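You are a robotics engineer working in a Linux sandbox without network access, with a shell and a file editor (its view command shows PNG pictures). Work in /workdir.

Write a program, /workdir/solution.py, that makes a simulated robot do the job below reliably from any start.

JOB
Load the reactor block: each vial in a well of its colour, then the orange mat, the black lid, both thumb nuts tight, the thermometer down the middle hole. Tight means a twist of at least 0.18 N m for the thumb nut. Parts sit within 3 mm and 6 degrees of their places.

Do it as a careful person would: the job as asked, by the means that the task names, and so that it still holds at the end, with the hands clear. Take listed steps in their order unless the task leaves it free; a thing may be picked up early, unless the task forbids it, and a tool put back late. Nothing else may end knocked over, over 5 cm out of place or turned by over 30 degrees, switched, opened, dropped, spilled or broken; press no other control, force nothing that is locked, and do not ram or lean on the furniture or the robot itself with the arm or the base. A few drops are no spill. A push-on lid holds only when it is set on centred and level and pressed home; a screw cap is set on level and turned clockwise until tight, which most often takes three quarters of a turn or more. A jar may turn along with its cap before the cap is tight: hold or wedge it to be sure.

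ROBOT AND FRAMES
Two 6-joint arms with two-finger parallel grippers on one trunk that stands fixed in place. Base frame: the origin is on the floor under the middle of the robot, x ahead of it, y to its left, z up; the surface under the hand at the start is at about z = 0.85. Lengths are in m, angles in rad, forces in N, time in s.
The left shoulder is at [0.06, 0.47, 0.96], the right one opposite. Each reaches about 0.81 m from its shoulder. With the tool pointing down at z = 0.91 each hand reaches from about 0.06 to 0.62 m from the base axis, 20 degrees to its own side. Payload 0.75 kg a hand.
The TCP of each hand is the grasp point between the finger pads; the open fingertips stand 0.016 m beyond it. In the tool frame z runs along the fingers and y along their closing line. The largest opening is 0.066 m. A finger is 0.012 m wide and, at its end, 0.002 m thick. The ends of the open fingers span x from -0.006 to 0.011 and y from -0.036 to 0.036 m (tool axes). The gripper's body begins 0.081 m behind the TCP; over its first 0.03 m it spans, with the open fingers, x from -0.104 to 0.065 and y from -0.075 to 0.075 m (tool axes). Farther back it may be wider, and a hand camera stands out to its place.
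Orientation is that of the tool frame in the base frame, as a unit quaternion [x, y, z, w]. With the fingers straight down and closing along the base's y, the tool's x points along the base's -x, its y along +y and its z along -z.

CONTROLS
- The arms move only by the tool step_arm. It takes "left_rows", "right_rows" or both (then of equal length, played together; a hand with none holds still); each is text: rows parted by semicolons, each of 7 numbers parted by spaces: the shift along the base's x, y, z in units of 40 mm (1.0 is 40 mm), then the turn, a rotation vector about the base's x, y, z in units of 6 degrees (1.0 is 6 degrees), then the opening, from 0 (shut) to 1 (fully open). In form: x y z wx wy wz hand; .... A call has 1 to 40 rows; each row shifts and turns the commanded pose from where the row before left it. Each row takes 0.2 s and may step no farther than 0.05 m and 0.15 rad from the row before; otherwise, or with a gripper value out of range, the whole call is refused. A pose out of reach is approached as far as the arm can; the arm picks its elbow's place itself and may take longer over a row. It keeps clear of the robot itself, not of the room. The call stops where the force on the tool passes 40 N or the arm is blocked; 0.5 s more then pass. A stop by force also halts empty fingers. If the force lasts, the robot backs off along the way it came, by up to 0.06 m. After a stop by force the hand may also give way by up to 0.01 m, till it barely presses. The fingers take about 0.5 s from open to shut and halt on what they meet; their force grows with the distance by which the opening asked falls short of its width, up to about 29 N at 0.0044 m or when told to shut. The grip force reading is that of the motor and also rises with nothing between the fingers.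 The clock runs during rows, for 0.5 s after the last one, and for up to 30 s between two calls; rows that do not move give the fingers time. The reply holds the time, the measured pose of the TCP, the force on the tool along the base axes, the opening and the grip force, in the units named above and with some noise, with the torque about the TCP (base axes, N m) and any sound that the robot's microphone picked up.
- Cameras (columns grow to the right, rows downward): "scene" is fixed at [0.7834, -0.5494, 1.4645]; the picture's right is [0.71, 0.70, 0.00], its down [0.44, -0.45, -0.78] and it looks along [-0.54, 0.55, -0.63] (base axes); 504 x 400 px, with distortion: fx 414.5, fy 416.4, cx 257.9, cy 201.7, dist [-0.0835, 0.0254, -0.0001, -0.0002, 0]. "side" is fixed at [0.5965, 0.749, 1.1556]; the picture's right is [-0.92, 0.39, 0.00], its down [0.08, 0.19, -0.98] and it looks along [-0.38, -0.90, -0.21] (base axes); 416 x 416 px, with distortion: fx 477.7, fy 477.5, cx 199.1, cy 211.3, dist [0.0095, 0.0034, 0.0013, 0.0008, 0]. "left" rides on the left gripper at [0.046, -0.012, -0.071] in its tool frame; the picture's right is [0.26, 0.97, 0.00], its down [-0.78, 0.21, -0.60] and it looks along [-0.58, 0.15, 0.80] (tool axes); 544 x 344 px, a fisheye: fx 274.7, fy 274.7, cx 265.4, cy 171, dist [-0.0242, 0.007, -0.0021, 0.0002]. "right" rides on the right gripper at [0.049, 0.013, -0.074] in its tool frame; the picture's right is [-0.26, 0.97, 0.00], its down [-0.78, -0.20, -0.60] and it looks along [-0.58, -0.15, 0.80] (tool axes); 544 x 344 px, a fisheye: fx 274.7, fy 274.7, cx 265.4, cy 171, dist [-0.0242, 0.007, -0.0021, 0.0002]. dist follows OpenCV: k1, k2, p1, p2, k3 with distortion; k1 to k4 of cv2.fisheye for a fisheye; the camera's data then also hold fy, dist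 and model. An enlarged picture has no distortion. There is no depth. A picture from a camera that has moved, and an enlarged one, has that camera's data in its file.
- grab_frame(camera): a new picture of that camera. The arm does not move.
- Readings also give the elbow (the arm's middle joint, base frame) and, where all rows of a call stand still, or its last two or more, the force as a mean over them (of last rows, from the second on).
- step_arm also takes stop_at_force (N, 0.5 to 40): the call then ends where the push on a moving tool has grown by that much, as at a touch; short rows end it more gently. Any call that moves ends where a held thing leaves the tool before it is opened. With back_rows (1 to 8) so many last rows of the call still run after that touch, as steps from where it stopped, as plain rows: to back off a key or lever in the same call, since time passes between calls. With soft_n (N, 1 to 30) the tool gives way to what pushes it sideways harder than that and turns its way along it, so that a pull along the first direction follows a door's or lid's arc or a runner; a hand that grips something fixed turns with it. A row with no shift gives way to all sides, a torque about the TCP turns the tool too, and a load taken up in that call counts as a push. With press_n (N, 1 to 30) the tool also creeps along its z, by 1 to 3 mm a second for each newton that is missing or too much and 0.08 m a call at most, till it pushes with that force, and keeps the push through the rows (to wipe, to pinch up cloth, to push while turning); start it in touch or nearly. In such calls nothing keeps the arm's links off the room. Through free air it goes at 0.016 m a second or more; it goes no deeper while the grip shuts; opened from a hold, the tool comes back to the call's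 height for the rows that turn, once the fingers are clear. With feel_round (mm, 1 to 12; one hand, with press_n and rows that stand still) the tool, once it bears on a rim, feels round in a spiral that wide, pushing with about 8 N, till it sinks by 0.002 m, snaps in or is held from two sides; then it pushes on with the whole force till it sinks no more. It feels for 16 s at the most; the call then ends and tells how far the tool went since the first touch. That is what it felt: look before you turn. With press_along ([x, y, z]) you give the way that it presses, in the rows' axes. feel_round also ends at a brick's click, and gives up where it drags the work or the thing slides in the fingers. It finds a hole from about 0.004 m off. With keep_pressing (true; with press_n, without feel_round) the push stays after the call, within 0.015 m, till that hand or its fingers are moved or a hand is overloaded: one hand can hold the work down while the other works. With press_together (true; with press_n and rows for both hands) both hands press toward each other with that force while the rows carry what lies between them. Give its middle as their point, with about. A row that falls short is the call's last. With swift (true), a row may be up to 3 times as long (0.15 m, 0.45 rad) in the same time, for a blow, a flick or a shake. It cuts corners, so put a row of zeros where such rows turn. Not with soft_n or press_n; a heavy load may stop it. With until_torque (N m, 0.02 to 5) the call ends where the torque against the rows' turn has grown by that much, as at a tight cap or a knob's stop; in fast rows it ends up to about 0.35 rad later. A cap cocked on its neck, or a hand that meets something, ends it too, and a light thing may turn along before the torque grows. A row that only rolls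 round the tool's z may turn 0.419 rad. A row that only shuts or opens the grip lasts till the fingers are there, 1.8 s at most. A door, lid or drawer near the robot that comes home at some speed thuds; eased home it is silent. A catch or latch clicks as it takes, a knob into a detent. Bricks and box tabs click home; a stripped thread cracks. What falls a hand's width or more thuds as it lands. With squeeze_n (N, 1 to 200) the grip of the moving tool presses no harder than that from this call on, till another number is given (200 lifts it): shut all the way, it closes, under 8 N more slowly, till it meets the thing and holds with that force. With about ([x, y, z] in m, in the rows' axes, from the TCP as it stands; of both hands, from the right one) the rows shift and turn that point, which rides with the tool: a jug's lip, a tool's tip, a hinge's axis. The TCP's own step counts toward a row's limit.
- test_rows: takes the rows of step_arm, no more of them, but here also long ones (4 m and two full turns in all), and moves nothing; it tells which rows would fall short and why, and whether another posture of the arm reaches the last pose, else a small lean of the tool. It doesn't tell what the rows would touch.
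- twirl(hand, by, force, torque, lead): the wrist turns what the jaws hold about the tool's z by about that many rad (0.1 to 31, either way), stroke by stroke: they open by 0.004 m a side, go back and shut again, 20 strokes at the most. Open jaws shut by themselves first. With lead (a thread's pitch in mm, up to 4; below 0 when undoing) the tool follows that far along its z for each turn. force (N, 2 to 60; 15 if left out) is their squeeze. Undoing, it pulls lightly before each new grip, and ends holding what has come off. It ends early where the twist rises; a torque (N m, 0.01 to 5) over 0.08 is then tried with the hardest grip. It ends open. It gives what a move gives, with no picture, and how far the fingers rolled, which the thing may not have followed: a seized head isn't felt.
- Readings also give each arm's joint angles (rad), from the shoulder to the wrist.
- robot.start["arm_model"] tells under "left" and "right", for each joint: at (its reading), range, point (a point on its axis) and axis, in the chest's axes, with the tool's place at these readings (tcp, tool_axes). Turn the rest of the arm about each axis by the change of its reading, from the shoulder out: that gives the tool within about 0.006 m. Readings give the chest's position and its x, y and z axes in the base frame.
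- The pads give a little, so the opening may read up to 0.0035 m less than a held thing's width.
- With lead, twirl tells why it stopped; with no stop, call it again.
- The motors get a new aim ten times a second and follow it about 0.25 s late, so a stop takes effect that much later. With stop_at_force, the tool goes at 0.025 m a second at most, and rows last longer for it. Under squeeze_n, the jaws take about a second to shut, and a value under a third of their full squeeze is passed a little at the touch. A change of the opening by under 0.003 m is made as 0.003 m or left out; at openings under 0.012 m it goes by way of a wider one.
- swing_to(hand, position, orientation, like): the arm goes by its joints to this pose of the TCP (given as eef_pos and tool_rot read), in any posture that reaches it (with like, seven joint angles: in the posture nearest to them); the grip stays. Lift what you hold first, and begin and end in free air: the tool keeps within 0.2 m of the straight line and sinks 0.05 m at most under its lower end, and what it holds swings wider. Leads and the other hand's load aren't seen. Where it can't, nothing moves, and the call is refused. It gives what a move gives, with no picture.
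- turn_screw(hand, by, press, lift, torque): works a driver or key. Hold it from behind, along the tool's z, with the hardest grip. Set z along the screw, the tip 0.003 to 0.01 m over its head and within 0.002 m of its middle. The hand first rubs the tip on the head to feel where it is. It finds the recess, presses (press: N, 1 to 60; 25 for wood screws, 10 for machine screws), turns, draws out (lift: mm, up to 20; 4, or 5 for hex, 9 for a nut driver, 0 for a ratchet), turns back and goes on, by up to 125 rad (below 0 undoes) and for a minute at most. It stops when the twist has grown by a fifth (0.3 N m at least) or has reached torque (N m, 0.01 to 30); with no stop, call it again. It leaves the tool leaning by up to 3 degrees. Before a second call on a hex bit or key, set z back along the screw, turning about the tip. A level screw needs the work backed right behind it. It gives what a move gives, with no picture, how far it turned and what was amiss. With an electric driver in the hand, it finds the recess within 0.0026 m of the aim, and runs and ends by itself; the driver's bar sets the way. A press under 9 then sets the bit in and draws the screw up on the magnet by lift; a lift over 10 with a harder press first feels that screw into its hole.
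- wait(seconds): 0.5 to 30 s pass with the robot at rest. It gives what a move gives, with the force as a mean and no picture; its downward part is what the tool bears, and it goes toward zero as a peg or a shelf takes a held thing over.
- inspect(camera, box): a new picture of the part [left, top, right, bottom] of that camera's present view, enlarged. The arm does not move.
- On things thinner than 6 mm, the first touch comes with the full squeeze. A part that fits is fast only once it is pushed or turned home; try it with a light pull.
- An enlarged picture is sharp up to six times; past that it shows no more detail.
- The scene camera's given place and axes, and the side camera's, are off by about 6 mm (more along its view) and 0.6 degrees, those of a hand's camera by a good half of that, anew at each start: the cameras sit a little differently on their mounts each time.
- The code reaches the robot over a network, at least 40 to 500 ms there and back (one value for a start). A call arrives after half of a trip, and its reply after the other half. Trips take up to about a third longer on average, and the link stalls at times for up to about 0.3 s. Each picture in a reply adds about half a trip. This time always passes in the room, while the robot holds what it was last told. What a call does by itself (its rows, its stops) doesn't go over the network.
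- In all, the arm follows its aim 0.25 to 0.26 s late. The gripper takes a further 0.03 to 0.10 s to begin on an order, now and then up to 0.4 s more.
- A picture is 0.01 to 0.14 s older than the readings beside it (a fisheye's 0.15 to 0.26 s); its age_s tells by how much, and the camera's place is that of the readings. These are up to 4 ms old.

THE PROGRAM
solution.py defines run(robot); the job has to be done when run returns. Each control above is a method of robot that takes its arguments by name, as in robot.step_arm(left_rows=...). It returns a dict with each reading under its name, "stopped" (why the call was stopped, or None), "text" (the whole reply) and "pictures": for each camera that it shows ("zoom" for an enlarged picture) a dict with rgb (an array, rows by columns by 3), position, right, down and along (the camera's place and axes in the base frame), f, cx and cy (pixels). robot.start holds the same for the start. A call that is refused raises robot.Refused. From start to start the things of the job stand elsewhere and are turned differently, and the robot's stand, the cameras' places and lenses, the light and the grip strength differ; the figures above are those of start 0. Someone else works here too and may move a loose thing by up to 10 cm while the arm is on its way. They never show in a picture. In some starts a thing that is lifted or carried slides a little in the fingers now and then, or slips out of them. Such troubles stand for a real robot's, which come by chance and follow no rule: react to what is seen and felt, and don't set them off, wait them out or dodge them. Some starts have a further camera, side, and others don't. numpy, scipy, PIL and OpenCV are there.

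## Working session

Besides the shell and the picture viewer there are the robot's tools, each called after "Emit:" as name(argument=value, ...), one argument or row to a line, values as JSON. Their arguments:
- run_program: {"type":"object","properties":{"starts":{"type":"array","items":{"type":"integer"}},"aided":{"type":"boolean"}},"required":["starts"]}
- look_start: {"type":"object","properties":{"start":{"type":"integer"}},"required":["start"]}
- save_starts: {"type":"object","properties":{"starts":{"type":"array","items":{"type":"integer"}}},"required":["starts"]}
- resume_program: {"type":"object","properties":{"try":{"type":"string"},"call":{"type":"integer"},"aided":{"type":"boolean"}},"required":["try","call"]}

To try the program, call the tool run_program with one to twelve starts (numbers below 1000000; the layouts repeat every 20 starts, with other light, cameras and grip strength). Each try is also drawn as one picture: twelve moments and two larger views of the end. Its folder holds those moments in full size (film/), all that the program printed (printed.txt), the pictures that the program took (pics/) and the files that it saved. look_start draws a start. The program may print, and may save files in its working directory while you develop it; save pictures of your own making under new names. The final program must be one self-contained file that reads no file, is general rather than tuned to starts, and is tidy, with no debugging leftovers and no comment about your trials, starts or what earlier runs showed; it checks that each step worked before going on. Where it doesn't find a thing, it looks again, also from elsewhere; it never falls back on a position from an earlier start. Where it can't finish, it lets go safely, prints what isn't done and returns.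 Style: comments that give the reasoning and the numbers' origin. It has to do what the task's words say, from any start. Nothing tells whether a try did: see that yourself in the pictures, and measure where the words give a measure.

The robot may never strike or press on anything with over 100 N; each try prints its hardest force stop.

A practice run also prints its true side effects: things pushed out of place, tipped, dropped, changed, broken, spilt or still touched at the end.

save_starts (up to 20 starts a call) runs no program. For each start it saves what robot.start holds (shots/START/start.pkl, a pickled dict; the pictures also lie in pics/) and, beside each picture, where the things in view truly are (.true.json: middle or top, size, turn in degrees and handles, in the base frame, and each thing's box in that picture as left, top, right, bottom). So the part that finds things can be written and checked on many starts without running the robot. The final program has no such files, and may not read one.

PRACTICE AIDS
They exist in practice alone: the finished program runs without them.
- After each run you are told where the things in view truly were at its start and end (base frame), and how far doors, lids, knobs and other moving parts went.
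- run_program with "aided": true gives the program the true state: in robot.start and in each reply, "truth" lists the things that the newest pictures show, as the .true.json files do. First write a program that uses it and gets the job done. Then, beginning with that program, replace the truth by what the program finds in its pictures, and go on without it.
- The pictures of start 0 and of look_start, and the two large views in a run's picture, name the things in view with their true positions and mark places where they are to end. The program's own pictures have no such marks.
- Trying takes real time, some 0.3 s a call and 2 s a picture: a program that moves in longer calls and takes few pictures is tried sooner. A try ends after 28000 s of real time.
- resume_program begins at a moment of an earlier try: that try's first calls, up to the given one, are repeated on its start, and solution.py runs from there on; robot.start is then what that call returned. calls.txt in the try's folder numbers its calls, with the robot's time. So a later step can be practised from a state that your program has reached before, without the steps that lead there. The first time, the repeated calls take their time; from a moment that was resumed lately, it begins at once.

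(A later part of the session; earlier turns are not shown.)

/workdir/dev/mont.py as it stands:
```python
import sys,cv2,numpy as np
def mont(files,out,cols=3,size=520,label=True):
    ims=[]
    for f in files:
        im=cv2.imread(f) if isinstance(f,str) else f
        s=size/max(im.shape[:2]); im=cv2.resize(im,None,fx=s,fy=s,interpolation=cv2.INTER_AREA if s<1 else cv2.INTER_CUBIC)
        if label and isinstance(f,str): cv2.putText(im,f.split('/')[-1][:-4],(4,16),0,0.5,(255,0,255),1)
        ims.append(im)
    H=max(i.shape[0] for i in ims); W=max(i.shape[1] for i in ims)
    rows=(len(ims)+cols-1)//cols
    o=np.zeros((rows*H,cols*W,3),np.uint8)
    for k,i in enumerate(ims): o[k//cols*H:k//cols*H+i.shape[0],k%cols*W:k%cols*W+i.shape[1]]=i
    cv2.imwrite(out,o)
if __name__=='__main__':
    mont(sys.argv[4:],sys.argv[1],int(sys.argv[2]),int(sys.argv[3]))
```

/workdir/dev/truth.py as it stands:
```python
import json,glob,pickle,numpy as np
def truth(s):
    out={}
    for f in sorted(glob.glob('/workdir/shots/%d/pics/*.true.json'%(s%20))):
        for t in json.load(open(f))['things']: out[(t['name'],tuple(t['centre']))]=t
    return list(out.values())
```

```bash
cd /workdir && cat src/p5_find.py src/p6_plan.py
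```

```text
# ---------------------------------------------------------------- finding the things
# A thing shows at the same place in all pictures only on the plane at its own height. So top
# views, averaged over the pictures, suggest places; fitting the outline there decides.

def paint(rgb):
    """Which of the HUES each RGB value has, by its index; -1 where it is pale or dark."""
    hue, saturation, value = np.moveaxis(cv2.cvtColor(rgb, cv2.COLOR_RGB2HSV), -1, 0)
    nearest = np.argmax(np.cos(DEG * (np.arange(361)[:, None] - list(HUES.values()))), 1)
    return np.where((saturation > 0.38) & (value > 40), nearest[hue.astype(int)], -1)


def roughness(rgb):
    """How sharply the lightness changes at each pixel, from 0 to 1."""
    return np.tanh(np.hypot(*np.gradient(lightness(rgb))) / 0.02)


def top_view(pictures, levels, *heights):
    """The mean of `levels`, a function of a picture's top views at these heights, over the pictures."""
    total, count = 0, 0.5  # what only one picture shows counts less
    for picture in pictures:
        views, seen = zip(*(picture.from_above(height) for height in heights))
        seen = np.all(seen, 0)
        total, count = total + levels(*views) * seen, count + seen
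    return np.float32(total / count)


def best_place(score, height, headings):
    """The level pose with the highest score, to 3 mm. `score` is given a function that reads a
    top view at a point of the thing, for all places of the thing's origin at once."""
    def reader(heading):
        return lambda view, point: np.roll(view[::3, ::3], np.rint(carry(turns(Z, heading), point)[:2] / (-3 * MM)).astype(int), (0, 1))

    scores = np.array([score(reader(heading)) for heading in headings])
    k, i, j = np.unravel_index(scores.argmax(), scores.shape)
    return pose([*GRID[3 * i, 3 * j], height], headings[k] * Z)


def nearest_views(pictures, T, count=8):
    showing = [picture for picture in pictures if picture.shows(T[None, :3, 3])[0]]
    return sorted(showing, key=lambda picture: norm(picture.eye - T[:3, 3]))[:count]


def best_fit(thing, guesses, pictures):
    """Of several ways that a round thing may lie, the one whose outline fits best: (support, pose)."""
    fits = [fit(thing.outline, guess, pictures, thing.doubt_at(guess, 6 * MM, 15 * DEG), (5 * MM, 3 * MM, 1.5 * MM, MM))
            for guess in guesses]
    return max(((support, T) for T, support in fits), key=lambda found: found[0])


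class Bench:
    """What is known of the bench and the things on it."""

    def __init__(self, arms):
        self.arms, self.working = arms, None
        self.block, self.rack = Block(), Rack()
        self.vials = [Vial(colour) for colour in COLOURS * 2]
        self.mat = Plate("orange mat", MAT_SEAT, 5 * MM, tint("orange"), (-2 * MM, 1.2 * MM), 20)
        self.lid = Plate("black lid", LID_SEAT, 10 * MM, darkness, (3 * MM,), 30)
        self.nuts, self.thermometer = [Nut(), Nut()], Thermometer()
        self.things = [*self.vials, self.mat, self.lid, *self.nuts, self.thermometer]
        self.bars = []  # that the mat and the lid lay on
        self.placed = []  # what is on the block, in order

    def loose(self, things):
        return [thing for thing in things if thing not in self.placed and all(arm.load is not thing for arm in self.arms)]

    def cover(self):
        """The block, or the topmost plate on it."""
        return next((plate for plate in (self.lid, self.mat) if plate in self.placed), self.block)

    def move_block(self, move):
        for thing in (self.block, *self.placed):
            thing.pose = move @ thing.pose

    def obstacles(self, *but):
        things = [p for thing in self.things if thing not in but and thing.pose is not None for p in thing.prisms()]
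        return [prism(np.eye(4), 9, 9, BENCH), *self.block.prisms(), *self.rack.prisms(), *self.bars, *things]

    def clutter(self):
        """Other lab ware stands behind the rack and far to its left: tubes, boxes, a tall pipette stand."""
        return [prism(self.rack.pose @ pose([x, y, 0]), 0.5, half_width, top)
                for x, y, half_width, top in ((0.67, 0, 1, 0.985), (0.66, 0.6, 0.5, 2), (0, 0.87, 0.5, 0.92))]

    def floor(self, spot, thing):
        """The height on which a small thing stands at a spot."""
        if thing in self.vials and norm(carry(self.rack.pose, self.rack.marks)[:, :2] - spot).min() < 6 * MM:
            return HOLE_FLOOR
        plates = [plate for plate in self.loose([self.mat, self.lid]) if plate.pose is not None]
        flats = [flat.prisms()[0] for flat in (self.rack, *plates)]
        return max([BENCH] + [flat[-1] for flat in flats if gap(np.r_[spot, 0], [flat]) < 0])

    # ---- looking

    def use(self, arm):
        """Only one arm is over the bench at a time; the other waits beside its shoulder."""
        for other in self.arms:
            if other is not arm and self.working is not arm:
                other.swing(tool_pose([0.22, 0.52 * np.sign(other.shoulder[1]), 1.08], 0))
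        self.working = arm

    def tour(self, number):
        """Takes pictures of the whole bench with both arms. Each tour looks from other places."""
        grids, pictures, turn = (self.block, self.rack), [], 25 * np.sin(2 * number)
        for k, arm in sorted(enumerate(self.arms), key=lambda item: item[1] is not self.working):
            if arm.load:
                continue
            self.use(arm)
            for other, shift, heading, lean, roll, distance in SURVEY:
                grid, mirror = grids[(k + other) % 2], 1 - 2 * k
                middle = [0.42, 0.13 if grid is self.rack else -0.13, grid.height] if grid.pose is None else grid.pose[:3, 3]
                T = view_pose(arm, np.add(middle, [*shift, 0]), mirror * (heading + turn) * DEG, lean * DEG, mirror * roll * DEG, distance)
                if T is not None:
                    arm.opening = FULL_OPENING
                    arm.swing(T)
                    pictures.append(arm.look())
                for grid in grids:
                    if grid.pose is None:
                        grid.search(pictures[-1:])
        return pictures

    def close_ups(self, thing, middle):
        """Two enlarged pictures of a small thing, from both sides of the nearest free arm."""
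        arm = min(self.arms, key=lambda arm: norm(arm.shoulder - middle) + (arm.load is not None))
        others = [body(vial) for vial in self.vials if vial.pose is not None and vial is not thing]
        self.use(arm)
        pictures = []
        for turn in (-50 * DEG, 50 * DEG):
            if (T := view_pose(arm, middle, arm.bearing(middle) + turn, 10 * DEG, 0, 0.17)) is not None:
                arm.swing(T)
                picture = arm.look(middle + (thing.length / 2 + 12 * MM) * np.r_[np.eye(3), -np.eye(3)])
                pictures.append(picture.without(*(points for points in others if picture.hides(points, middle))))
        return pictures

    # ---- finding

    def spots(self, score, least, floor, thing):
        """The best places in a top view where the thing can rest at about this height, with that height."""
        found = [np.r_[spot, self.floor(spot, thing)] for spot in peaks(score, least, most=80)]
        return [spot for spot in found if abs(spot[2] - floor) < 6 * MM and gap(spot, [self.block.prisms()[0], *self.clutter()]) > 0
                and carry(inverse(self.rack.pose), spot)[0] > -0.175][:4]  # the bench's front edge

    def find_block(self, pictures):
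        """Finds the block again: by the plate on it, or else by the colours in and round its wells."""
        top = self.cover()
        if top is self.block:
            colours = np.arange(len(COLOURS))[:, None, None]
            views = [ring_mean(view, 0, 13) for view in top_view(pictures, lambda view: paint(view) == colours, BLOCK_TOP)]
            guess = best_place(lambda at: sum(at(views[COLOURS.index(c)], mark).clip(0, 0.2) for c, mark in zip(top.colours, top.marks)),
                               BLOCK_TOP, np.arange(0, 360, 4) * DEG)
            guesses = [top.pose, guess]
        else:
            guesses = [top.pose, self.plate_place(top, pictures, top.seat)]
        for guess in guesses:
            move = guess @ inverse(top.pose)
            hiding = [carry(move, body(thing, top.pose[2, 3])) for thing in self.placed if thing.prisms()[-1][-1] > top.prisms()[0][-1] + MM]
            views = [picture.without(*hiding) for picture in nearest_views(pictures, guess)]
            T, support = fit(top.outline, guess, views, [5 * MM, 5 * MM, MM, 0.2 * DEG, 0.2 * DEG, 3 * DEG], **Block.search_wide)
            note("find block", round(support, 2), change(top.pose, T))  # DEV
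            if support > 0.6:
                return self.move_block((T if T[:3, 0] @ top.pose[:3, 0] > 0 else T @ turns(Z, np.pi)) @ inverse(top.pose))
        raise Trouble("the block is nowhere to be seen")

    @staticmethod
    def plate_place(plate, pictures, height):
        view = cv2.blur(top_view(pictures, plate.feature, height + plate.thickness), (3, 3))
        edge = box_outline(Z, 104 * MM, 29 * MM, 0, None)[0][::3]
        return best_place(lambda at: sum((at(view, p[:3] - 6 * MM * p[6:]) - at(view, p[:3] + 6 * MM * p[6:])).clip(0, 0.2) for p in edge),
                          height, np.arange(0, 180, 4) * DEG)

    def find_plate(self, plate, pictures):
        for height in BAR_TOP, BLOCK_TOP, plate.seat, STUD_TOP:  # the last three, if it has slipped on its way
            guess = self.plate_place(plate, pictures, height)
            T, support = fit(plate.outline, guess, nearest_views(pictures, guess), [5 * MM] * 3 + [2 * DEG] * 3, **plate.search)
            note("plate", plate.name, round(support, 2), change(guess, T))  # DEV
            if support > 0.6:
                plate.pose = T
                return

    def identify(self, thing, middle):
        """Tells from close-ups whether the thing is at this place, and which way up. Gives its pose or None."""
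        views = self.close_ups(thing, middle)
        if views:
            support, T = best_fit(thing, thing.resting_poses(np.r_[middle[:2], self.floor(middle[:2], thing)]), views)
            note("close", thing.name, round(support, 2), round(T[2, 2]), carry(T, thing.middle).round(3))  # DEV
            return thing.right_way(T, views) if support > 0.6 else None

    def settle_on(self, things, suggestions, pictures):
        """Gives like things their poses, from the best of the suggestions (each a list of poses at
        one spot). Only a standing vial is plain from afar."""
        kind, things, taken = things[0], list(things), []
        fits = [best_fit(kind, guesses, views) for guesses in suggestions if (views := nearest_views(pictures, guesses[0]))]
        fits = sorted((found for found in fits if found[0] > 0.4), key=lambda found: -found[0])
        note("fits", kind.name, [(round(float(s), 2), round(T[2, 2])) for s, T in fits[:4]])  # DEV
        for support, T in fits[:6]:
            middle = carry(T, kind.middle)
            if things and all(norm((middle - other)[:2]) > 0.8 * kind.width for other in taken):
                if kind not in self.vials or T[2, 2] < 0.5 or support < 0.55:
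                    T = self.identify(things[0], middle)
                if T is not None and all(norm((carry(T, kind.middle) - other)[:2]) > 0.8 * kind.width for other in taken):
                    things.pop(0).pose = T
                    taken.append(carry(T, kind.middle))

    def find_vials(self, pictures):
        colours, floors = np.arange(len(COLOURS))[:, None, None], (BENCH + 2 * MM, RACK_TOP)
        # Seen from above, the label covers the axis between these heights.
        standing = [top_view(pictures, lambda low, high: (paint(low) == colours) & (paint(high) == colours),
                             floor + 11 * MM, floor + 24 * MM) for floor in floors]
        lying = [top_view(pictures, lambda view: paint(view) == colours, floor + 9 * MM) for floor in floors]
        for k, colour in enumerate(COLOURS):
            vials, suggestions = [vial for vial in self.loose(self.vials) if vial.colour == colour], []
            for floor, upright, flat in zip(floors, standing, lying) if vials else ():
                for spot in self.spots(ring_mean(upright[k], 0, 7) - ring_mean(upright[k], 14, 20), 0.1, floor, vials[0]):
                    suggestions.append(vials[0].resting_poses(spot)[:1])
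                for spot in self.spots(ring_mean(flat[k], 0, 13) - ring_mean(flat[k], 20, 26), 0.35, floor, vials[0]):
                    suggestions.append(vials[0].resting_poses(spot)[1:])
            if vials:
                self.settle_on(vials, suggestions, pictures)

    def find_nuts(self, pictures):
        """A nut mirrors what is round it, so it is told by its dark hole or, on its side, by its glints."""
        def hole(rgb):
            return np.tanh((ring_mean(darkness(rgb), 0, 2.5) - ring_mean(darkness(rgb), 4.5, 7)) / 0.15)

        nuts, suggestions = self.loose(self.nuts), []
        known = [body(thing) for thing in (*self.vials, self.thermometer) if thing.pose is not None]
        pictures = [picture.without(*known) for picture in pictures]
        for floor in BENCH, RACK_TOP:
            holes = top_view(pictures, hole, floor + 15 * MM)
            glints = ring_mean(top_view(pictures, roughness, floor + 13 * MM), 0, 10)
            suggestions += [nuts[0].resting_poses(spot)[:2] for spot in self.spots(holes, 0.15, floor, nuts[0])]
            suggestions += [nuts[0].resting_poses(spot)[2:] for spot in self.spots(glints, 0.6, floor, nuts[0])]
        self.settle_on(nuts, suggestions, pictures)

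    def find_thermometer(self, pictures):
        thing, guess = self.thermometer, self.rack.pose @ pose(self.rack.tube + 2 * MM * Z)
        thing.drawn = False
        T, support = fit(thing.outline, guess, nearest_views(pictures, guess), thing.doubt_at(guess, 2 * MM, DEG))
        note("thermometer", round(support, 2), change(guess, T))  # DEV
        if support > 0.5:
            thing.pose = T

    def take_stock(self, pictures):
        """Finds all that is not yet on the block, as if it had never been seen."""
        for thing in self.loose(self.things):
            thing.pose = None
        for plate in self.loose([self.mat, self.lid]):
            self.find_plate(plate, pictures)
            if plate.pose is not None and len(self.bars) < 4 and abs(plate.pose[2, 3] - BAR_TOP) < 4 * MM:
                self.bars += [prism(plate.pose @ pose(x * X), 6 * MM, 40 * MM, BAR_TOP) for x in (-55 * MM, 55 * MM)]
        for things, find in ([self.thermometer], self.find_thermometer), (self.vials, self.find_vials), (self.nuts, self.find_nuts):
            if self.loose(things):
                find(pictures)


# ---------------------------------------------------------------- choosing grasps

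def hand_costs(arm, thing, at, grasps, obstacles, clutter):
    """For each grasp and spin of a thing that rests at pose `at`: what it costs this arm, and the
    tool's pose. Leaning costs, and so does nearness to obstacles and joint limits; 1 is a little awkward."""
    tools = at @ thing.spins @ grasps[:, None]
    lean, roll = np.arccos(np.clip(-tools[..., 2, 2], -1, 1)), abs(tools[..., 2, 1])
    room = np.minimum(arm.room(tools), arm.room(shifted(tools, thing.rise * Z)))
    cost = (lean / (25 * DEG)) ** 2 + 3 * (1 - room / 0.4).clip(0) ** 2 + (roll / 0.1) ** 2
    cost[(room < 0.01) | (lean > 56 * DEG) | (roll > 0.3)] = np.inf
    points = hand_points(thing.opening)
    near = [p for p in obstacles if gap(at[:3, 3] * [1, 1, 0], [p]) < 0.2]
    for index in map(tuple, np.argwhere(np.isfinite(cost))):
        hand = carry(tools[index], points)
        clear = gap(hand[hand[:, 2] < max(SAFE_HEIGHT, hand[:, 2].min() + MM)], near).min()
        cost[index] += np.inf if clear < MM else (3 * MM / clear) ** 2 + (1 - gap(hand, clutter).min() / 0.01).clip(0)
    return cost, tools


class Planner(Bench):
    """The ways to carry a thing across the bench."""

    def costs(self, arm, thing, at, grasps):
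        """The cost and the tool's pose for each grasp, at its best spin."""
        cost, tools = hand_costs(arm, thing, at, grasps, self.obstacles(thing), self.clutter())
        best = np.arange(len(tools)), cost.argmin(1)
        return cost[best], tools[best]

    def rests(self, thing):
        """Poses in which a round thing can be set down for a new grip: on free patches of the
        bench or of the rack's top, upright; a nut that is upside down also goes on its side."""
        on_bench = np.mgrid[-130:131:10, -400:201:10, 0:1].reshape(3, -1).T * MM + (BENCH - RACK_TOP) * Z
        on_rack = MM * np.array([[x, y, 0] for x in (-63, -21, 21, 63) for y in (0, 45)])
        poses = []
        for spots in carry(self.rack.pose, on_rack), carry(self.rack.pose, on_bench):
            clear = gap(spots, [p for p in self.obstacles(thing) if p[-1] > spots[0, 2] + MM])
            while clear.max() > thing.width / 2 + 12 * MM:
                spot = spots[np.argmax(clear.clip(0, 0.04) - 0.01 * norm(spots - self.block.pose[:3, 3]))]
                poses.append(pose(spot))
                clear[norm(spots - spot) < 0.04] = 0
        if thing.pose[2, 2] < -0.5:
            sides = turns(Z, np.arange(0, 360, 90) * DEG) @ axis_pose([-thing.grip_height, 0, thing.width / 2], X)
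            poses = [T @ side for T in poses if T[2, 3] < BENCH + MM for side in sides] + poses
        return poses

    def route(self, thing, goals, care):
        """The first leg of the easiest way to any of the goals: an arm, its pose for the pick and
        where it takes the thing. `care` weighs how awkward the hand is at the goal."""
        places, tables = [thing.pose, *goals], []
        for more in ([], self.rests(thing) if isinstance(thing, (Vial, Nut)) else []):
            places += more
            tables += [[self.costs(arm, thing, at, thing.grasps) for arm in self.arms] for at in places[len(tables):]]
            cost = np.array([[c + thing.awkward / 2 for c, _ in table] for table in tables])
            cost[1:len(goals) + 1] *= care
            legs = cost[:, None] + cost + 4  # each grip is a risk of its own
            leg = legs.min((2, 3))
            leg[:, 0] = np.inf
            left = np.array([0 if 0 < k <= len(goals) else np.inf for k in range(len(places))])
            for _ in range(4):
                left = np.minimum(left, (leg + left).min(1))
            if left[0] < 9:  # no way by a second grip could be much better
                break
        if np.isinf(left[0]):
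            raise Trouble(f"no hand can take the {thing.name} there")
        to = np.argmin(leg[0] + left)
        a, grasp = np.unravel_index(legs[0, to].argmin(), cost.shape[1:])
        note("route", thing.name, self.arms[a].side, "to", "goal" if to <= len(goals) else places[to][:3, 3].round(3), "cost", round(left[0], 1), cost[0, a, grasp].round(1), cost[to, a, grasp].round(1), "lean", [round(np.degrees(np.arccos(min(1, -tables[k][a][1][grasp][2, 2])))) for k in (0, to)])  # DEV
        return self.arms[a], tables[0][a][1][grasp], places[to]

    def stroke(self, nut):
        """An arm and its grasps, 15 degrees apart, along the best clockwise stroke round a nut on its
        stud. Upright, that is a roll of the wrist alone; the hand leans only to reach far."""
        choices = []
        for arm, lean in itertools.product(self.arms, (0, 10, 20, 30, 40)):
            grasp = tool_pose(nut.grip_height * Z, 0, lean * DEG) @ pose(-PAD[2] * Z)
            cost = hand_costs(arm, nut, nut.pose, grasp[None], self.obstacles(nut), self.clutter())[0][0]
            cost = np.tile(cost[::-1], 2) - (lean / 25) ** 2
            for ok, run in itertools.groupby(range(len(cost)), lambda k: cost[k] < 2.5):
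                run = list(run)[:len(nut.spins) - 1]
                if ok and len(run) > 2:
                    worth = (len(run) - 1) / (2 + lean / 5 + cost[run].mean())
                    choices.append((worth, arm, np.tile(nut.spins[::-1], (2, 1, 1))[run] @ grasp))
        if not choices:
            raise Trouble("no hand can turn the thumb nut")
        return max(choices, key=lambda choice: choice[0])[1:]
```

```bash
cd /workdir && cat src/p7_handle.py dev/tail.py dev/lib.py dev/mkres.py
```

```text
# ---------------------------------------------------------------- picking up and setting down

class Hands(Planner):
    """Moves things. Each move is aimed by a fresh picture, as they may shift or slide in the fingers."""

    def check(self, arm, thing):
        """Looks closely where a thing should be, and notes where it is."""
        picture = arm.look(body(thing))
        vials = [body(vial) for vial in self.vials if vial.pose is not None and isinstance(thing, (Vial, Nut))]
        picture = picture.without(*(points for points in vials if picture.hides(points, body(thing).mean(0))))
        T, support = fit(thing.outline, thing.pose, [picture], thing.doubt_at(thing.pose), **thing.search)
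        note("check", thing.name, round(support, 2), change(thing.pose, T))  # DEV
        if support < 0.45:
            raise Trouble(f"the {thing.name} isn't where it was")
        thing.pose = T

    def measure_load(self, arm):
        """Notes how the load sits in the fingers. If it has slid, it may have turned between the pads too."""
        thing, fits = arm.load, []
        picture = arm.look(carry(arm.tool @ arm.held, thing.hull))
        for angle in np.array([0, -10, 10, -22, 22]) * DEG:
            guess = picture.tool @ pose(PAD, angle * Y) @ pose(-PAD) @ arm.held
            fits.append(fit(thing.outline, guess, [picture], [2 * MM] * 3 + [3 * DEG, 3 * DEG, thing.spin_doubt], **thing.search))
            if fits[0][1] > 0.7:
                break
        T, support = max(fits, key=lambda found: found[1])
        note("load", thing.name, round(support, 2), change(arm.held, inverse(picture.tool) @ T), "pad", (carry(inverse(T) @ picture.tool, PAD) * 1e3).round(1), *[round(f[1], 2) for f in fits[1:]])  # DEV
        if support < 0.45 or not arm.grips(thing):
            raise Trouble(f"the {thing.name} has shifted in the fingers")
        thing.pose, arm.held = T, inverse(picture.tool) @ T

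    def close_on(self, arm, thing, T, hover):
        """Brings the open fingers to pose T, coming down by `hover`, and shuts them on the thing."""
        pads, height = PAD + [[0, 20 * MM, 0], [0, -20 * MM, 0]], carry(T, PAD)[2]
        arm.take_aim(T, pads, hover, MM)
        if arm.sink(pads, height) > 3 * MM:
            raise Trouble(f"the fingers met something beside the {thing.name}")
        arm.grip(0, squeeze_n=thing.squeeze)
        note("grip", thing.name, arm.read("gripper_width"), arm.read("grip_force"), change(T, arm.tool))  # DEV
        if not arm.grips(thing):
            raise Trouble(f"the fingers missed the {thing.name}")

    def pick(self, arm, thing, T):
        self.use(arm)
        grasp = inverse(thing.pose) @ T
        arm.opening = thing.opening
        arm.swing(shifted(T, thing.rise * Z))
        self.check(arm, thing)
        self.close_on(arm, thing, thing.pose @ grasp, 16 * MM)
        arm.load, arm.held, arm.origin = thing, inverse(arm.tool) @ thing.pose, thing.pose
        arm.line(shifted(arm.tool, thing.rise * Z), 12 * MM)
        self.measure_load(arm)

    def turned_to_hand(self, arm, goal):
        """The goal, turned about its z so that the hand, as it holds the thing, is best placed."""
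        cost, tools = self.costs(arm, arm.load, goal, inverse(arm.held)[None])
        if np.isinf(cost[0]):
            raise Trouble(f"the {arm.load.name} can't be set there with this grip")
        return tools[0] @ arm.held

    def release(self, arm):
        thing = arm.load
        thing.pose, arm.load = arm.tool @ arm.held, None
        arm.grip(thing.opening)
        arm.line(shifted(arm.tool, 30 * MM * Z), 10 * MM)

    def lower(self, arm, rest):
        """Stands the load on a flat place. The last 2 mm of the way are more than is there, to make sure of the touch."""
        thing, middle = arm.load, arm.held[None, :3, 3]
        arm.take_aim(rest @ inverse(arm.held), middle, 8 * MM, 2 * MM)
        lag = arm.sink(middle, rest[2, 3] - 2 * MM)
        note("set down", round(lag * 1e3, 1), change(rest, arm.tool @ arm.held))  # DEV
        self.release(arm)
        thing.pose = rest

    def set_down(self, arm, rest):
        thing, rest = arm.load, self.turned_to_hand(arm, rest)
        arm.swing(shifted(rest, 20 * MM * Z) @ inverse(arm.held))
        self.measure_load(arm)
        self.lower(arm, rest)
        self.check(arm, thing)

    def put_aside(self, arm):
        """Frees a hand after a mishap: a plate goes back where it was, a small thing on a free patch.
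        If this grip allows no upright pose, it is laid down as it is held."""
        thing = arm.load
        places = [arm.origin] if isinstance(thing, Plate) else self.rests(thing)
        costs = [self.costs(arm, thing, at, inverse(arm.held)[None])[0][0] for at in places]
        if np.isfinite(min(costs)):
            rest = self.turned_to_hand(arm, places[np.argmin(costs)])
        else:
            at = min((T[:3, 3] for T in places), key=lambda at: norm(at - arm.tool[:3, 3]) + 9 * at[2])
            rest = arm.tool @ arm.held
            rest = shifted(rest, [*(at - rest[:3, 3])[:2], at[2] + MM - arm.lowest(arm.tool)])
        arm.swing(shifted(rest, 20 * MM * Z) @ inverse(arm.held))
        self.lower(arm, rest)

    def fetch(self, thing, goals, care=1):
        """Gets a thing into a hand that can take it to one of the goals, setting it down
        in between if need be. Gives that arm and the goal's index."""
        for arm in self.arms:
            if arm.load is thing:
                self.use(arm)
                return arm, 0
        if thing.pose is None:
            raise Trouble(f"the {thing.name} is nowhere to be seen")
        for _ in range(5):
            arm, T, to = self.route(thing, goals, care)
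            self.pick(arm, thing, T)
            for index, goal in enumerate(goals):
                if to is goal:
                    return arm, index
            self.set_down(arm, to)
        raise Trouble(f"the {thing.name} doesn't get any nearer")

    def thread(self, arm, goal, way, sight):
        """Brings the load to `goal` on the block, where the last `way` metres lead into a hole or
        over a stud. `sight` measures the load and the block. If it lands on the rim, it is lifted
        and aimed anew. Gives the goal as it was last seen."""
        on_block, depth = inverse(self.block.pose) @ goal, min(way, 7 * MM)
        for attempt in range(6):
            sight()
            seat = self.block.pose @ on_block
            T, leads = seat @ inverse(arm.held), carry(arm.held, arm.load.leads)
            rim = shifted(T, way * Z)
            arm.take_aim(rim, leads, 6 * MM, 0.5 * MM)
            short = arm.sink(leads, seat[2, 3] + way - depth)
            note("rim", attempt, round(short * 1e3, 1), change(shifted(seat, (way - depth) * Z), arm.tool @ arm.held))  # DEV
            if short < 2.5 * MM and (depth == way or arm.slide_down(T, leads)):
                return seat
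            arm.line(shifted(rim, 10 * MM * Z), 6 * MM)
        raise Trouble(f"the {arm.load.name} doesn't go in")


# ======== dev harness (not part of the final program) ========
import pickle as _pickle, time as _time, traceback as _tb, sys as _sys, types as _types, io as _io
_SPY=[None]
def note(*a):
    s=_SPY[0]
    with open('notes.txt','a') as f: print('%d %d'%(s.base+len(s.log)-1,s.now),*a,file=f)
def change(A,B):
    return ' '.join('%.1f'%v for v in (B[:3,3]-A[:3,3])*1e3)+' / '+' '.join('%.1f'%v for v in turn_between(A,B)/DEG)
def seen(name):
    return [(*t['centre'],round(t['yaw']),t.get('tilt')) for t in (_SPY[0].log[-1][2].get('truth') or []) if t['name']==name]
class Spy:
    def __init__(s, robot):
        s._r = robot; s.Refused = robot.Refused; s.start = robot.start; s.log = [('start', {}, s._strip(robot.start))]; s.base=0; s.now=0
    def _strip(s, r):
        r = dict(r); r['pictures'] = {k: {a: b for a, b in p.items() if a != 'rgb'} for k, p in r.get('pictures', {}).items()}; return r
    def __getattr__(s, name):
        f = getattr(s._r, name)
        def call(**k):
            t = _time.time(); r = f(**k); e = s._strip(r); e['real'] = _time.time() - t; s.log.append((name, k, e)); s.now=r.get('time',s.now); return r
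        return call
    def save(s): _pickle.dump(s.log, open('log.pkl', 'wb'))
def state_of(job):
    for a in job.arms:
        if not hasattr(a,'shot0'): a.shot0=_SPY[0].log[0][2]['pictures'][a.side]
    arms=[{k:(job.things.index(v) if k=='load' and v else v) for k,v in vars(a).items() if k not in('robot','first_picture')} for a in job.arms]
    for a in arms: a['reply']=_SPY[0]._strip(a['reply'])
    return dict(arms=arms,poses=[t.pose for t in job.things],block=job.block.pose,colours=job.block.colours,rack=job.rack.pose,supports=job.bars,
        placed=[job.things.index(t) for t in job.placed],tours=job.tours,tight=[job.things.index(t) for t in getattr(job,'tight',[])],working=job.arms.index(job.working),call=_SPY[0].base+len(_SPY[0].log)-1,extra=getattr(job,'extra',None))
def checkpoint(job,name):
    st=state_of(job); _pickle.dump(st,open('cp_%s.pkl'%name,'wb')); note('CHECKPOINT',name)
def reply_key(r): return np.r_[r['left_eef_pos'],r['right_eef_pos']] if 'left_eef_pos' in r else np.tile(list(r['pictures'].values())[0]['position'],2)
def restore(robot,st=None):
    if st is None: st=min(STATES,key=lambda s:np.abs(s['key']-reply_key(robot.start)).sum())
    arms=[Arm.__new__(Arm) for _ in range(2)]; job=Job.__new__(Job); Bench.__init__(job,arms); job.calibrated=True; job.tours=st.get('tours',1); job.tight=[job.things[k] for k in st.get('tight',[])]
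    for a,d in zip(arms,st['arms']):
        vars(a).update(d); a.robot=robot
        if 'first_shot' in d: a.shot0=d['first_shot']
        a.first_picture=Picture.__new__(Picture); sh=a.shot0
        vars(a.first_picture).update(f=sh['f'],middle=np.array([sh['cx'],sh['cy']]),lens=sh['dist'],open=np.ones((344,544)))
        if 'bench_colour' not in d: a.bench_colour=np.float32([1.07,1.03,.9])
        if a.load is not None: a.load=job.things[a.load]
    for t,T in zip(job.things,st['poses']): t.pose=T
    job.block.pose,job.block.colours,job.rack.pose,job.bars=st['block'],st['colours'],st['rack'],st['supports']
    job.placed=[job.things[k] for k in sorted(st['placed'])]; job.working=arms[st['working']]; job.extra=st['extra']
    if _SPY[0]: _SPY[0].base=st['call']; open('base.txt','w').write(str(st['call']))
    return job
_run = run
def run(robot):
    spy = _SPY[0] = Spy(robot)
    try: _run(spy)
    except Exception: note(_tb.format_exc()); print(_tb.format_exc()[-300:])
    finally: spy.save()
import sys,os,pickle,glob,types,time
sys.path[:0]=['/workdir','/workdir/dev']
import numpy as np,cv2
from mont import mont
from truth import truth
np.set_printoptions(precision=2,suppress=True,linewidth=200)
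def load(extra=()):
    S=types.ModuleType('solution'); sys.modules['solution']=S
    for f in sorted(glob.glob('/workdir/src/p*.py'))+list(extra): exec(compile(open(f).read(),f,'exec'),S.__dict__)
    S.note=lambda *a:print(*a); S.change=lambda A,B:" ".join("%.1f"%v for v in (B[:3,3]-A[:3,3])*1e3)+" / "+" ".join("%.1f"%v for v in S.turn_between(A,B)/S.DEG)
    return S
def log(run):
    d='/workdir/runs/'+run; L=pickle.load(open(d+'/log.pkl','rb'))
    F=sorted((f for f in glob.glob(d+'/pics/*.png') if '/000_' not in f),key=lambda f:int(os.path.basename(f).split('_')[0]))
    F=iter(F[max(0,len(F)-sum(len(r['pictures']) for n,k,r in L[1:])):])
    last={}
    for n,k,r in L:
        last.update({a:b for a,b in r.items() if a.startswith(('left_','right_'))}); r.update(last)
    for i,(n,k,r) in enumerate(L):
        for c,p in r['pictures'].items():
            f='%s/pics/000_%s.png'%(d,c) if i==0 else next(F,'')
            p['file']=f
            if os.path.exists(f): p['rgb']=cv2.imread(f)[...,::-1].copy()
    return L
def pictures(S,run):
    L=log(run); rob=types.SimpleNamespace(start=L[0][2]); arms={h:S.Arm(rob,h) for h in('left','right')}; out=[]
    for i,(n,k,r) in enumerate(L):
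        if 'left_eef_pos' in r:
            for a in arms.values(): a.reply=r
        for c,p in r['pictures'].items():
            h=k.get('camera',c)
            if h in arms: P=S.Picture(arms[h],p); P.i=i; out.append(P)
    return arms,out
def bgr(P): return np.ascontiguousarray(np.clip(P if isinstance(P,np.ndarray) else P.rgb,0,255).astype(np.uint8)[...,::-1])
def dots(im,uv,col=(255,0,255),s=1,r=1):
    for u in np.reshape(uv,(-1,2)):
        if np.all(np.abs(u)<5000): cv2.circle(im,tuple(int(v) for v in np.round(((u+.5)*s-.5)*8)),int(r*8),col,-1,cv2.LINE_AA,3)
    return im
def calibrated(S,run):
    arms,P=pictures(S,run); C=pickle.load(open('/workdir/runs/%s/cal.pkl'%run,'rb'))
    arms['right'].errors,arms['left'].errors=C['err']; P=[p for p in P if p.i>0]
    for p in P: p.locate()
    return arms,P,C
def to_cal(S,C):
    T={t['name']:np.array(t['centre']) for t in C['truth']}
    return S.level_pose(np.array([T['reactor block'],T['thermometer']-[.084,.063,0]]),np.array([C['G'][0][:2,3],C['G'][1][:2,3]]),0)
def commands(S,L,h):
    """per step_arm call of arm h: (index, commanded joint path, read joints, reply)"""
    a=S.Arm(types.SimpleNamespace(start=L[0][2]),h); T=S.tool_pose(L[0][2][h+'_eef_pos'],0); out=[]
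    for i,(n,k,r) in enumerate(L):
        if h+'_rows' in k:
            path=[]
            for row in k[h+'_rows'].split(';'):
                v=np.array(row.split(),float); p=T[:3,3]+v[:3]*.04; T=S.pose(turn=v[3:6]*6*S.DEG)@T; T[:3,3]=p; path.append(a.solve(T))
            a.reply=r; out.append((i,np.array(path),a.solve(a.read_pose()),r))
    return out
def restored(S,run,cp):
    """pictures of a run with the calibration of its checkpoint"""
    st=pickle.load(open('/workdir/runs/%s/cp_%s.pkl'%(run,cp),'rb')); arms,P=pictures(S,run)
    arms['right'].errors,arms['left'].errors=[a['errors'] for a in st['arms']]; P=[p for p in P if p.i>0]
    for p in P: p.locate()
    return st,{p.i:p for p in P}
def drawn(S,p,*items):
    im=bgr(p)
    for (outline,T),col in zip(items,[(255,0,255),(0,255,0),(255,255,0),(0,255,255)]):
        for c,f in outline(S.carry(S.inverse(T),p.eye)):
            if len(c): dots(im,p.project(S.carry(T,c[:,:3])),col,1,1.2)
    return im

def resumed(S,run,base,cp):
    """pictures {call: Picture} of a run (resumed from run `base`), with the calibration of checkpoint cp of `run`"""
    st=pickle.load(open('/workdir/runs/%s/cp_%s.pkl'%(run,cp),'rb')); L=log(run); L0=log(base) if base!=run else L
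    off=int(open('/workdir/runs/%s/base.txt'%run).read()) if os.path.exists('/workdir/runs/%s/base.txt'%run) else 0
    arms={h:S.Arm(types.SimpleNamespace(start=L0[0][2]),h) for h in('right','left')}; P={}
    for a,d in zip(arms.values(),st['arms']): a.errors=d['errors']
    class Lazy(dict):
        def __missing__(s,c):
            n,k,r=L[c-off]; a=arms[k['camera']]; a.reply=r; return S.Picture(a,list(r['pictures'].values())[0])
    return st,Lazy(),[i+off for i,(n,k,r) in enumerate(L) if i and r['pictures']]

def survey(S,run):
    """a Job with the cached calibration of a run, and its survey pictures"""
    arms,P=pictures(S,run); W=[p for p in P if p.lens is not None and p.i>0][:20]; C=pickle.load(open('/workdir/dev/cache/%s.pkl'%run,'rb'))
    arms['right'].errors,arms['left'].errors=C['err']
    for p in W: p.locate()
    job=S.Job([arms['right'],arms['left']]); job.block.pose,job.rack.pose=C['G']; job.block.colours=C['colours']
    return job,W
def true_poses(S,job,start):
    TT=truth(start); D={t['name']:np.array(t['centre']) for t in TT}; out=[]
    W=S.level_pose(np.array([D['reactor block'],D['thermometer']-[.084,.063,0]]),np.array([job.block.pose[:2,3],job.rack.pose[:2,3]]),0)
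    for t in TT: out.append(({'seal mat':'orange mat','reactor lid':'black lid'}.get(t['name'],t['name']),S.carry(W,np.array(t['centre'])),t['yaw']+np.degrees(np.arctan2(W[1,0],W[0,0])),t.get('tilt',0),t['size']))
    return out
"""mkres.py RUN:CP,RUN:CP devfile... : builds solution.py with the checkpoint states embedded; prints the call numbers"""
import sys,pickle,base64,subprocess,zlib,numpy as np
sts=[]
for item in sys.argv[1].split(','):
    run,cp=item.split(':'); st=pickle.load(open(f'/workdir/runs/{run}/cp_{cp}.pkl','rb'))
    for a in st['arms']:
        if 'first_shot' in a: a['first_shot']={k:v for k,v in a['first_shot'].items() if k!='rgb'}
    L=pickle.load(open(f'/workdir/runs/{run}/log.pkl','rb')); base=int(open(f'/workdir/runs/{run}/base.txt').read()) if __import__('os').path.exists(f'/workdir/runs/{run}/base.txt') else 0
    r=L[st['call']-base][2]
    st['key']=np.r_[r['left_eef_pos'],r['right_eef_pos']] if 'left_eef_pos' in r else np.tile(list(r['pictures'].values())[0]['position'],2)
    sts.append(st); print('resume',run,'call',st['call'])
open('/tmp/state.py','w').write('import pickle as _p,base64 as _b,zlib as _z\nSTATES=_p.loads(_z.decompress(_b.b64decode(%r)))\n'%base64.b64encode(zlib.compress(pickle.dumps(sts))))
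subprocess.run(['/workdir/dev/build.sh','/tmp/state.py',*sys.argv[2:]],check=True)
```

```bash
cd /workdir && cat src/p8_job.py
```

```text
# ---------------------------------------------------------------- the job

PITCH = 1 * MM  # of the M6 studs
TIGHT = 0.33  # N m as read: the 0.18 asked for, 0.06 of the wrist's friction, and a margin for noise


class Job(Hands):
    """Each step does whatever is still missing of it, so it can be taken up again after a mishap."""

    def __init__(self, robot):
        super().__init__([Arm(robot, "right"), Arm(robot, "left")])
        self.tours, self.calibrated, self.tight = 0, False, []

    def survey(self):
        """Looks over the bench till all things are found; the first time, this also calibrates the arms."""
        pictures = []
        for _ in range(3):
            pictures += self.tour(self.tours)
            self.tours += 1
            if self.calibrated:
                self.find_block(pictures)
            elif calibrate(self.arms, (self.block, self.rack), pictures):
                self.calibrated = True
                self.block.read_colours(pictures)
            else:
                continue
            self.take_stock(pictures)
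            if all(thing.pose is not None for thing in self.things):
                break
        if not self.calibrated:
            raise Trouble("the pictures don't agree on the block and the rack")

    def on_block(self, x, y, height):
        return self.block.pose @ pose([x, y, height - BLOCK_TOP])

    def free(self, places, things):
        """Those places on the block that none of these things has taken."""
        return [place for place in places if all(norm((thing.pose[:3, 3] - carry(self.block.pose, place))[:2]) > 10 * MM
                                                 for thing in things if thing in self.placed)]

    def sight_block(self, arm, near=None):
        """Notes where the block is, by its rings or by the plate that covers them. Seen from the
        same pose of the arm as the load, the arm's errors drop out."""
        self.measure_load(arm)
        top, rings = self.cover(), carry(self.block.pose, self.block.marks)
        if top is self.block:
            picture = arm.look(rings if near is None else rings[np.argsort(norm(rings - near))[:6]])
        else:
            picture = arm.look(body(top))
        hiding = [arm.load, *(self.placed if top is self.block else [])]
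        picture = picture.without(*(body(thing, top.pose[2, 3]) for thing in hiding))
        T, support = fit(top.outline, top.pose, [picture], [3 * MM, 3 * MM, MM, 0.3 * DEG, 0.3 * DEG, DEG], **Block.search_wide)
        note("block", round(support, 2), change(top.pose, T))  # DEV
        if support < 0.5:
            raise Trouble("the block isn't where it was")
        self.move_block(T @ inverse(top.pose))

    def sight_mark(self, arm, goal, way, outline, mark):
        """Sights a stud or the middle hole, at `mark` in the block's axes, with the load held 3 cm beyond it."""
        over = shifted(goal, (way + 14 * MM) * Z) @ inverse(arm.held)
        level = unit(over[:3, 0] * [1, 1, 0])
        views = [shifted(over, 30 * MM * aside) for aside in (-level, np.cross(Z, level), np.cross(level, Z))]
        view = next((T for T in views if arm.room(T) > 0), over)
        move = arm.line if norm(arm.tool[:3, 3] - view[:3, 3]) < 0.05 else arm.swing
        move(view)
        self.measure_load(arm)
        expected = self.block.pose @ pose(mark)
        picture = arm.look(expected[None, :3, 3]).without(body(arm.load, goal[2, 3] + way + 50 * MM * (arm.load is self.thermometer)))
        T, support = fit(outline, expected, [picture], [3 * MM, 3 * MM, 0.5 * MM] + [0.1 * DEG] * 3, **Round.search)
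        note("mark", round(support, 2), change(expected, T))  # DEV
        if support < 0.5:
            raise Trouble("the block isn't where it was")
        self.move_block(pose(T[:3, 3] - expected[:3, 3]))

    def confirm(self, arm, thing, seat):
        """Checks that a thing that was let go sits in its place. The hole or the studs leave it
        little play sideways, so a slanting view tells its height well."""
        thing.pose = seat
        back = shifted(arm.over(arm.tool), 40 * MM * unit(arm.tool[:3, 0] * [1, 1, 0]))
        if arm.room(back) > 0:
            arm.swing(back)
        doubt = [0.7 * MM, 0.7 * MM, 4 * MM, DEG, DEG, thing.spin_doubt]
        T, support = fit(thing.seated_outline, seat, [arm.look(body(thing, BLOCK_TOP))], doubt)
        note("confirm", thing.name, round(support, 2), change(seat, T))  # DEV
        if support < 0.5 or norm(T[:3, 3] - seat[:3, 3]) > 3 * MM:
            raise Trouble(f"the {thing.name} doesn't sit in its place")
        thing.pose = T
        self.placed.append(thing)
        checkpoint(self, "p%d" % len(self.placed))  # DEV

    def wells_for(self, vial):
        wells = [mark for mark, colour in zip(self.block.marks, self.block.colours) if colour == vial.colour]
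        return [self.on_block(*well[:2], WELL_FLOOR) for well in self.free(wells, self.vials)]

    def next_vial(self):
        """From right to left, so that the arms take few turns; one that is hemmed in waits."""
        for vial in sorted((v for v in self.loose(self.vials) if v.pose is not None), key=lambda v: v.pose[1, 3]):
            if min(self.costs(arm, vial, vial.pose, vial.grasps)[0].min() for arm in self.arms) < 6:
                return vial
        return min(self.loose(self.vials), key=lambda vial: vial.pose is None)

    def load_vials(self):
        while self.loose(self.vials):
            vial = self.next_vial()
            goals, way = self.wells_for(vial), BLOCK_TOP - WELL_FLOOR
            arm, index = self.fetch(vial, goals, 3)
            goal = self.turned_to_hand(arm, goals[index])
            arm.swing(shifted(goal, (way + 22 * MM) * Z) @ inverse(arm.held))
            seat = self.thread(arm, goal, way, lambda: self.sight_block(arm, goal[:3, 3]))
            self.release(arm)
            self.confirm(arm, vial, seat)

    def load_plate(self, plate):
        for nut in self.loose(self.nuts):  # one that lies on the plate has to go first
            if nut.pose is not None and plate.pose is not None and gap(carry(nut.pose, nut.middle) * [1, 1, 0], plate.prisms()) < 3 * MM:
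                rests = self.rests(nut)
                arm, index = self.fetch(nut, rests)
                self.set_down(arm, rests[index])
        arm, _ = self.fetch(plate, [self.on_block(0, 0, plate.seat)], 2)
        goal, way = self.turned_to_hand(arm, self.on_block(0, 0, plate.seat)), STUD_TOP - plate.seat

        def sight():  # the plate hides what is under it, so the block is seen from 9 cm aside
            over = shifted(goal, (SAFE_HEIGHT + 5 * MM - plate.seat) * Z) @ inverse(arm.held)
            arm.swing(max((shifted(over, side * 90 * MM * goal[:3, 1]) for side in (-1, 1)), key=arm.room))
            self.sight_block(arm)
            arm.swing(shifted(goal, (way + 16 * MM) * Z) @ inverse(arm.held))

        seat = self.thread(arm, goal, way, sight)
        self.release(arm)
        self.confirm(arm, plate, seat)

    def start_nut(self, nut):
        if nut.pose is not None:  # with the vials gone, it shows better which way up it is
            nut.pose = self.identify(nut, carry(nut.pose, nut.middle))
        studs, way = self.free(self.block.studs, self.nuts), 6 * MM
        goals = [self.on_block(*stud[:2], STUD_TOP - way) for stud in studs]
        arm, index = self.fetch(nut, goals, 3)
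        goal, tip = self.turned_to_hand(arm, goals[index]), studs[index] + (STUD_TOP - BLOCK_TOP) * Z
        seat = self.thread(arm, goal, way, lambda: self.sight_mark(arm, goal, way, stud_outline, tip))
        short = arm.sink(carry(arm.held, nut.leads), seat[2, 3] - 5 * MM)  # it slides on by 8 mm, till the thread bites
        note("deeper", round(short * 1e3, 1))  # DEV
        self.release(arm)
        nut.pose = shifted(seat, (short - 5 * MM) * Z)
        self.gauge(arm, nut)
        self.placed.append(nut)
        checkpoint(self, "p%d" % len(self.placed))  # DEV

    def gauge(self, arm, nut):
        """Notes where a nut is on its stud, and gives its height over the lid. The knurls make it seem 1 mm higher."""
        T, support = fit(nut.outline, nut.pose, [arm.look(body(nut))], [MM, MM, 2 * MM, 0.5 * DEG, 0.5 * DEG, nut.spin_doubt], **nut.search)
        note("gauge", round(support, 2), change(nut.pose, T), round(T[2, 3] * 1e3, 1), seen("thumb nut"))  # DEV
        if support < 0.45 or T[2, 3] > STUD_TOP - 2 * MM:
            raise Trouble("the thumb nut isn't on its stud")
        nut.pose = pose(T[:3, 3])
        return T[2, 3] - NUT_SEAT - MM

    def reach_for(self, nut):
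        """Brings a hand over a nut on its stud. Gives the arm and its grasps along a stroke."""
        arm, grasps = self.stroke(nut)
        note("stroke", arm.side, len(grasps), np.degrees(np.arccos(-grasps[0, 2, 2])))  # DEV
        self.use(arm)
        arm.opening = nut.opening
        arm.swing(shifted(nut.pose @ grasps[0], 25 * MM * Z))
        return arm, grasps

    def take_nut(self, arm, nut, grasps):
        """Grips a nut on its stud. Gives the joint angles along the stroke from there."""
        T = nut.pose @ grasps[0]
        off = arm.tool[:3, 3] - T[:3, 3]
        if norm(off * [1, 1, 0.5]) < 1.4 * MM:  # still in place from the stroke before
            arm.grip(0, squeeze_n=nut.squeeze)
        else:
            self.close_on(arm, nut, T, 14 * MM if off[2] > 10 * MM else 3 * MM)
        path = np.array([arm.joints_for(nut.pose @ grasp) for grasp in grasps])
        return path + arm.q - path[0]

    def run_down(self, nut):
        """Spins a nut down to within a millimetre of the lid. One that went on alone would tip the lid up."""
        arm, grasps = self.reach_for(nut)
        turned = 0
        while (steps := min(int((self.gauge(arm, nut) - 0.8 * MM) / PITCH * len(nut.spins)), len(grasps) - 1)) >= min(6, len(grasps) - 1):
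            if turned > 14 * len(nut.spins):  # twice the thread's length
                raise Trouble("the thumb nut doesn't go down its stud")
            path = self.take_nut(arm, nut, grasps)[:steps + 1]
            arm.follow(path[1:], swift=True)
            note("turned", steps, arm.read("ft_torque"), arm.read("wrist_force"), change(nut.pose @ grasps[steps], arm.tool))  # DEV
            arm.grip(nut.opening)
            arm.follow(path[::-1][1:], swift=True)
            turned += steps
        arm.line(shifted(arm.tool, 30 * MM * Z), 10 * MM)

    def wring(self, nut):
        """Turns a nut on, by half a turn at most. Gives how far it went till it was tight, or else infinity."""
        arm, grasps = self.reach_for(nut)
        self.gauge(arm, nut)
        path = self.take_nut(arm, nut, grasps)
        start, angle = arm.tool, np.inf
        arm.follow(path[1:min(13, len(path) - 1)], until_torque=0.2)
        note("wring", arm.reply["stopped"], change(start, arm.tool), arm.read("ft_torque"))  # DEV
        for _ in range(16 if arm.reply["stopped"] else 0):  # the twist grows by about 0.25 N m a radian
            k = min(norm(path - arm.q).argmin(), len(path) - 2)
            if k == len(path) - 2 and (arm.q - path[-1]) @ (path[-1] - path[-2]) > 0:
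                break
            arm.send([arm.aim + (path[k + 1] - path[k]) / 6] * 2)
            twist = -arm.read("ft_torque") @ arm.read_pose()[:3, 2]
            note("  push", round(twist, 2), change(start, arm.tool))  # DEV
            if twist > TIGHT:
                angle = norm(turn_between(start, arm.tool))
                break
        arm.grip(nut.opening)
        arm.line(shifted(arm.tool, 30 * MM * Z), 10 * MM)
        return angle

    def load_nuts(self):
        for nut in sorted(self.nuts, key=lambda nut: nut not in self.placed):
            if nut not in self.placed:
                self.start_nut(nut)
            self.run_down(nut)

    def tighten_nuts(self):
        """Tightens the nuts by turns, so that the lid bears evenly, till one has stayed tight while the other was tightened."""
        checkpoint(self, "down")  # DEV
        nuts = [nut for nut in self.placed if nut in self.nuts][::-1]
        before = np.inf
        for nut in nuts * 12:
            angle = self.wring(nut)
            if np.isfinite(before) and angle < 0.5:
                return
            before = angle
        raise Trouble("the thumb nuts don't get tight")

    def load_thermometer(self):
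        checkpoint(self, "tight")  # DEV
        thing, way = self.thermometer, 55 * MM
        goal = self.on_block(0, 0, NUT_SEAT - way)
        arm, _ = self.fetch(thing, [goal], 2)
        thing.drawn = True
        goal = self.turned_to_hand(arm, goal)
        seat = self.thread(arm, goal, way, lambda: self.sight_mark(arm, goal, way, hole_outline, (NUT_SEAT - BLOCK_TOP) * Z))
        self.release(arm)
        thing.drawn = False
        self.confirm(arm, thing, seat)

    def free_hands(self, keep=None):
        """After a mishap: lifts the hands clear and sets down what they still hold."""
        for arm in self.arms:
            arm.send([arm.aim])
            if arm.load and not arm.grips(arm.load):
                arm.load = None
            if not arm.load:
                arm.grip(min(max(arm.opening, arm.read("gripper_width") + 10 * MM), FULL_OPENING))
            arm.line(arm.over(arm.tool), 10 * MM)
            if arm.load and arm.load is not keep:
                self.put_aside(arm)

    def persist(self, step, tries):
        """Does a step. After each mishap it frees the hands, looks over the bench anew and takes the step up again."""
        for left in range(tries, -1, -1):
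            try:
                if left < tries:
                    self.free_hands(keep=self.thermometer)  # it stands nowhere but in a hole
                    self.survey()
                return step()
            except Trouble as trouble:
                note("TROUBLE", trouble)  # DEV
                if not left:
                    raise
                print(f"Looking again: {trouble}.")


def run(robot):
    job = Job(robot)
    steps = [("finding the parts", job.survey, 1),
             ("the vials", job.load_vials, 10),
             ("the mat", lambda: job.load_plate(job.mat), 4),
             ("the lid", lambda: job.load_plate(job.lid), 4),
             ("putting on the thumb nuts", job.load_nuts, 6),
             ("tightening them", job.tighten_nuts, 3),
             ("the thermometer", job.load_thermometer, 4)]
    try:
        while steps:
            job.persist(*steps[0][1:])
            steps.pop(0)
        print("The reactor block is loaded.")
    except Trouble as trouble:
        print(f"Gave up: {trouble}. Not done: {', '.join(name for name, _, _ in steps)}.")
    try:
        job.free_hands()
        job.use(None)
    except Trouble as trouble:
        print(f"The hands may not be clear: {trouble}.")
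```

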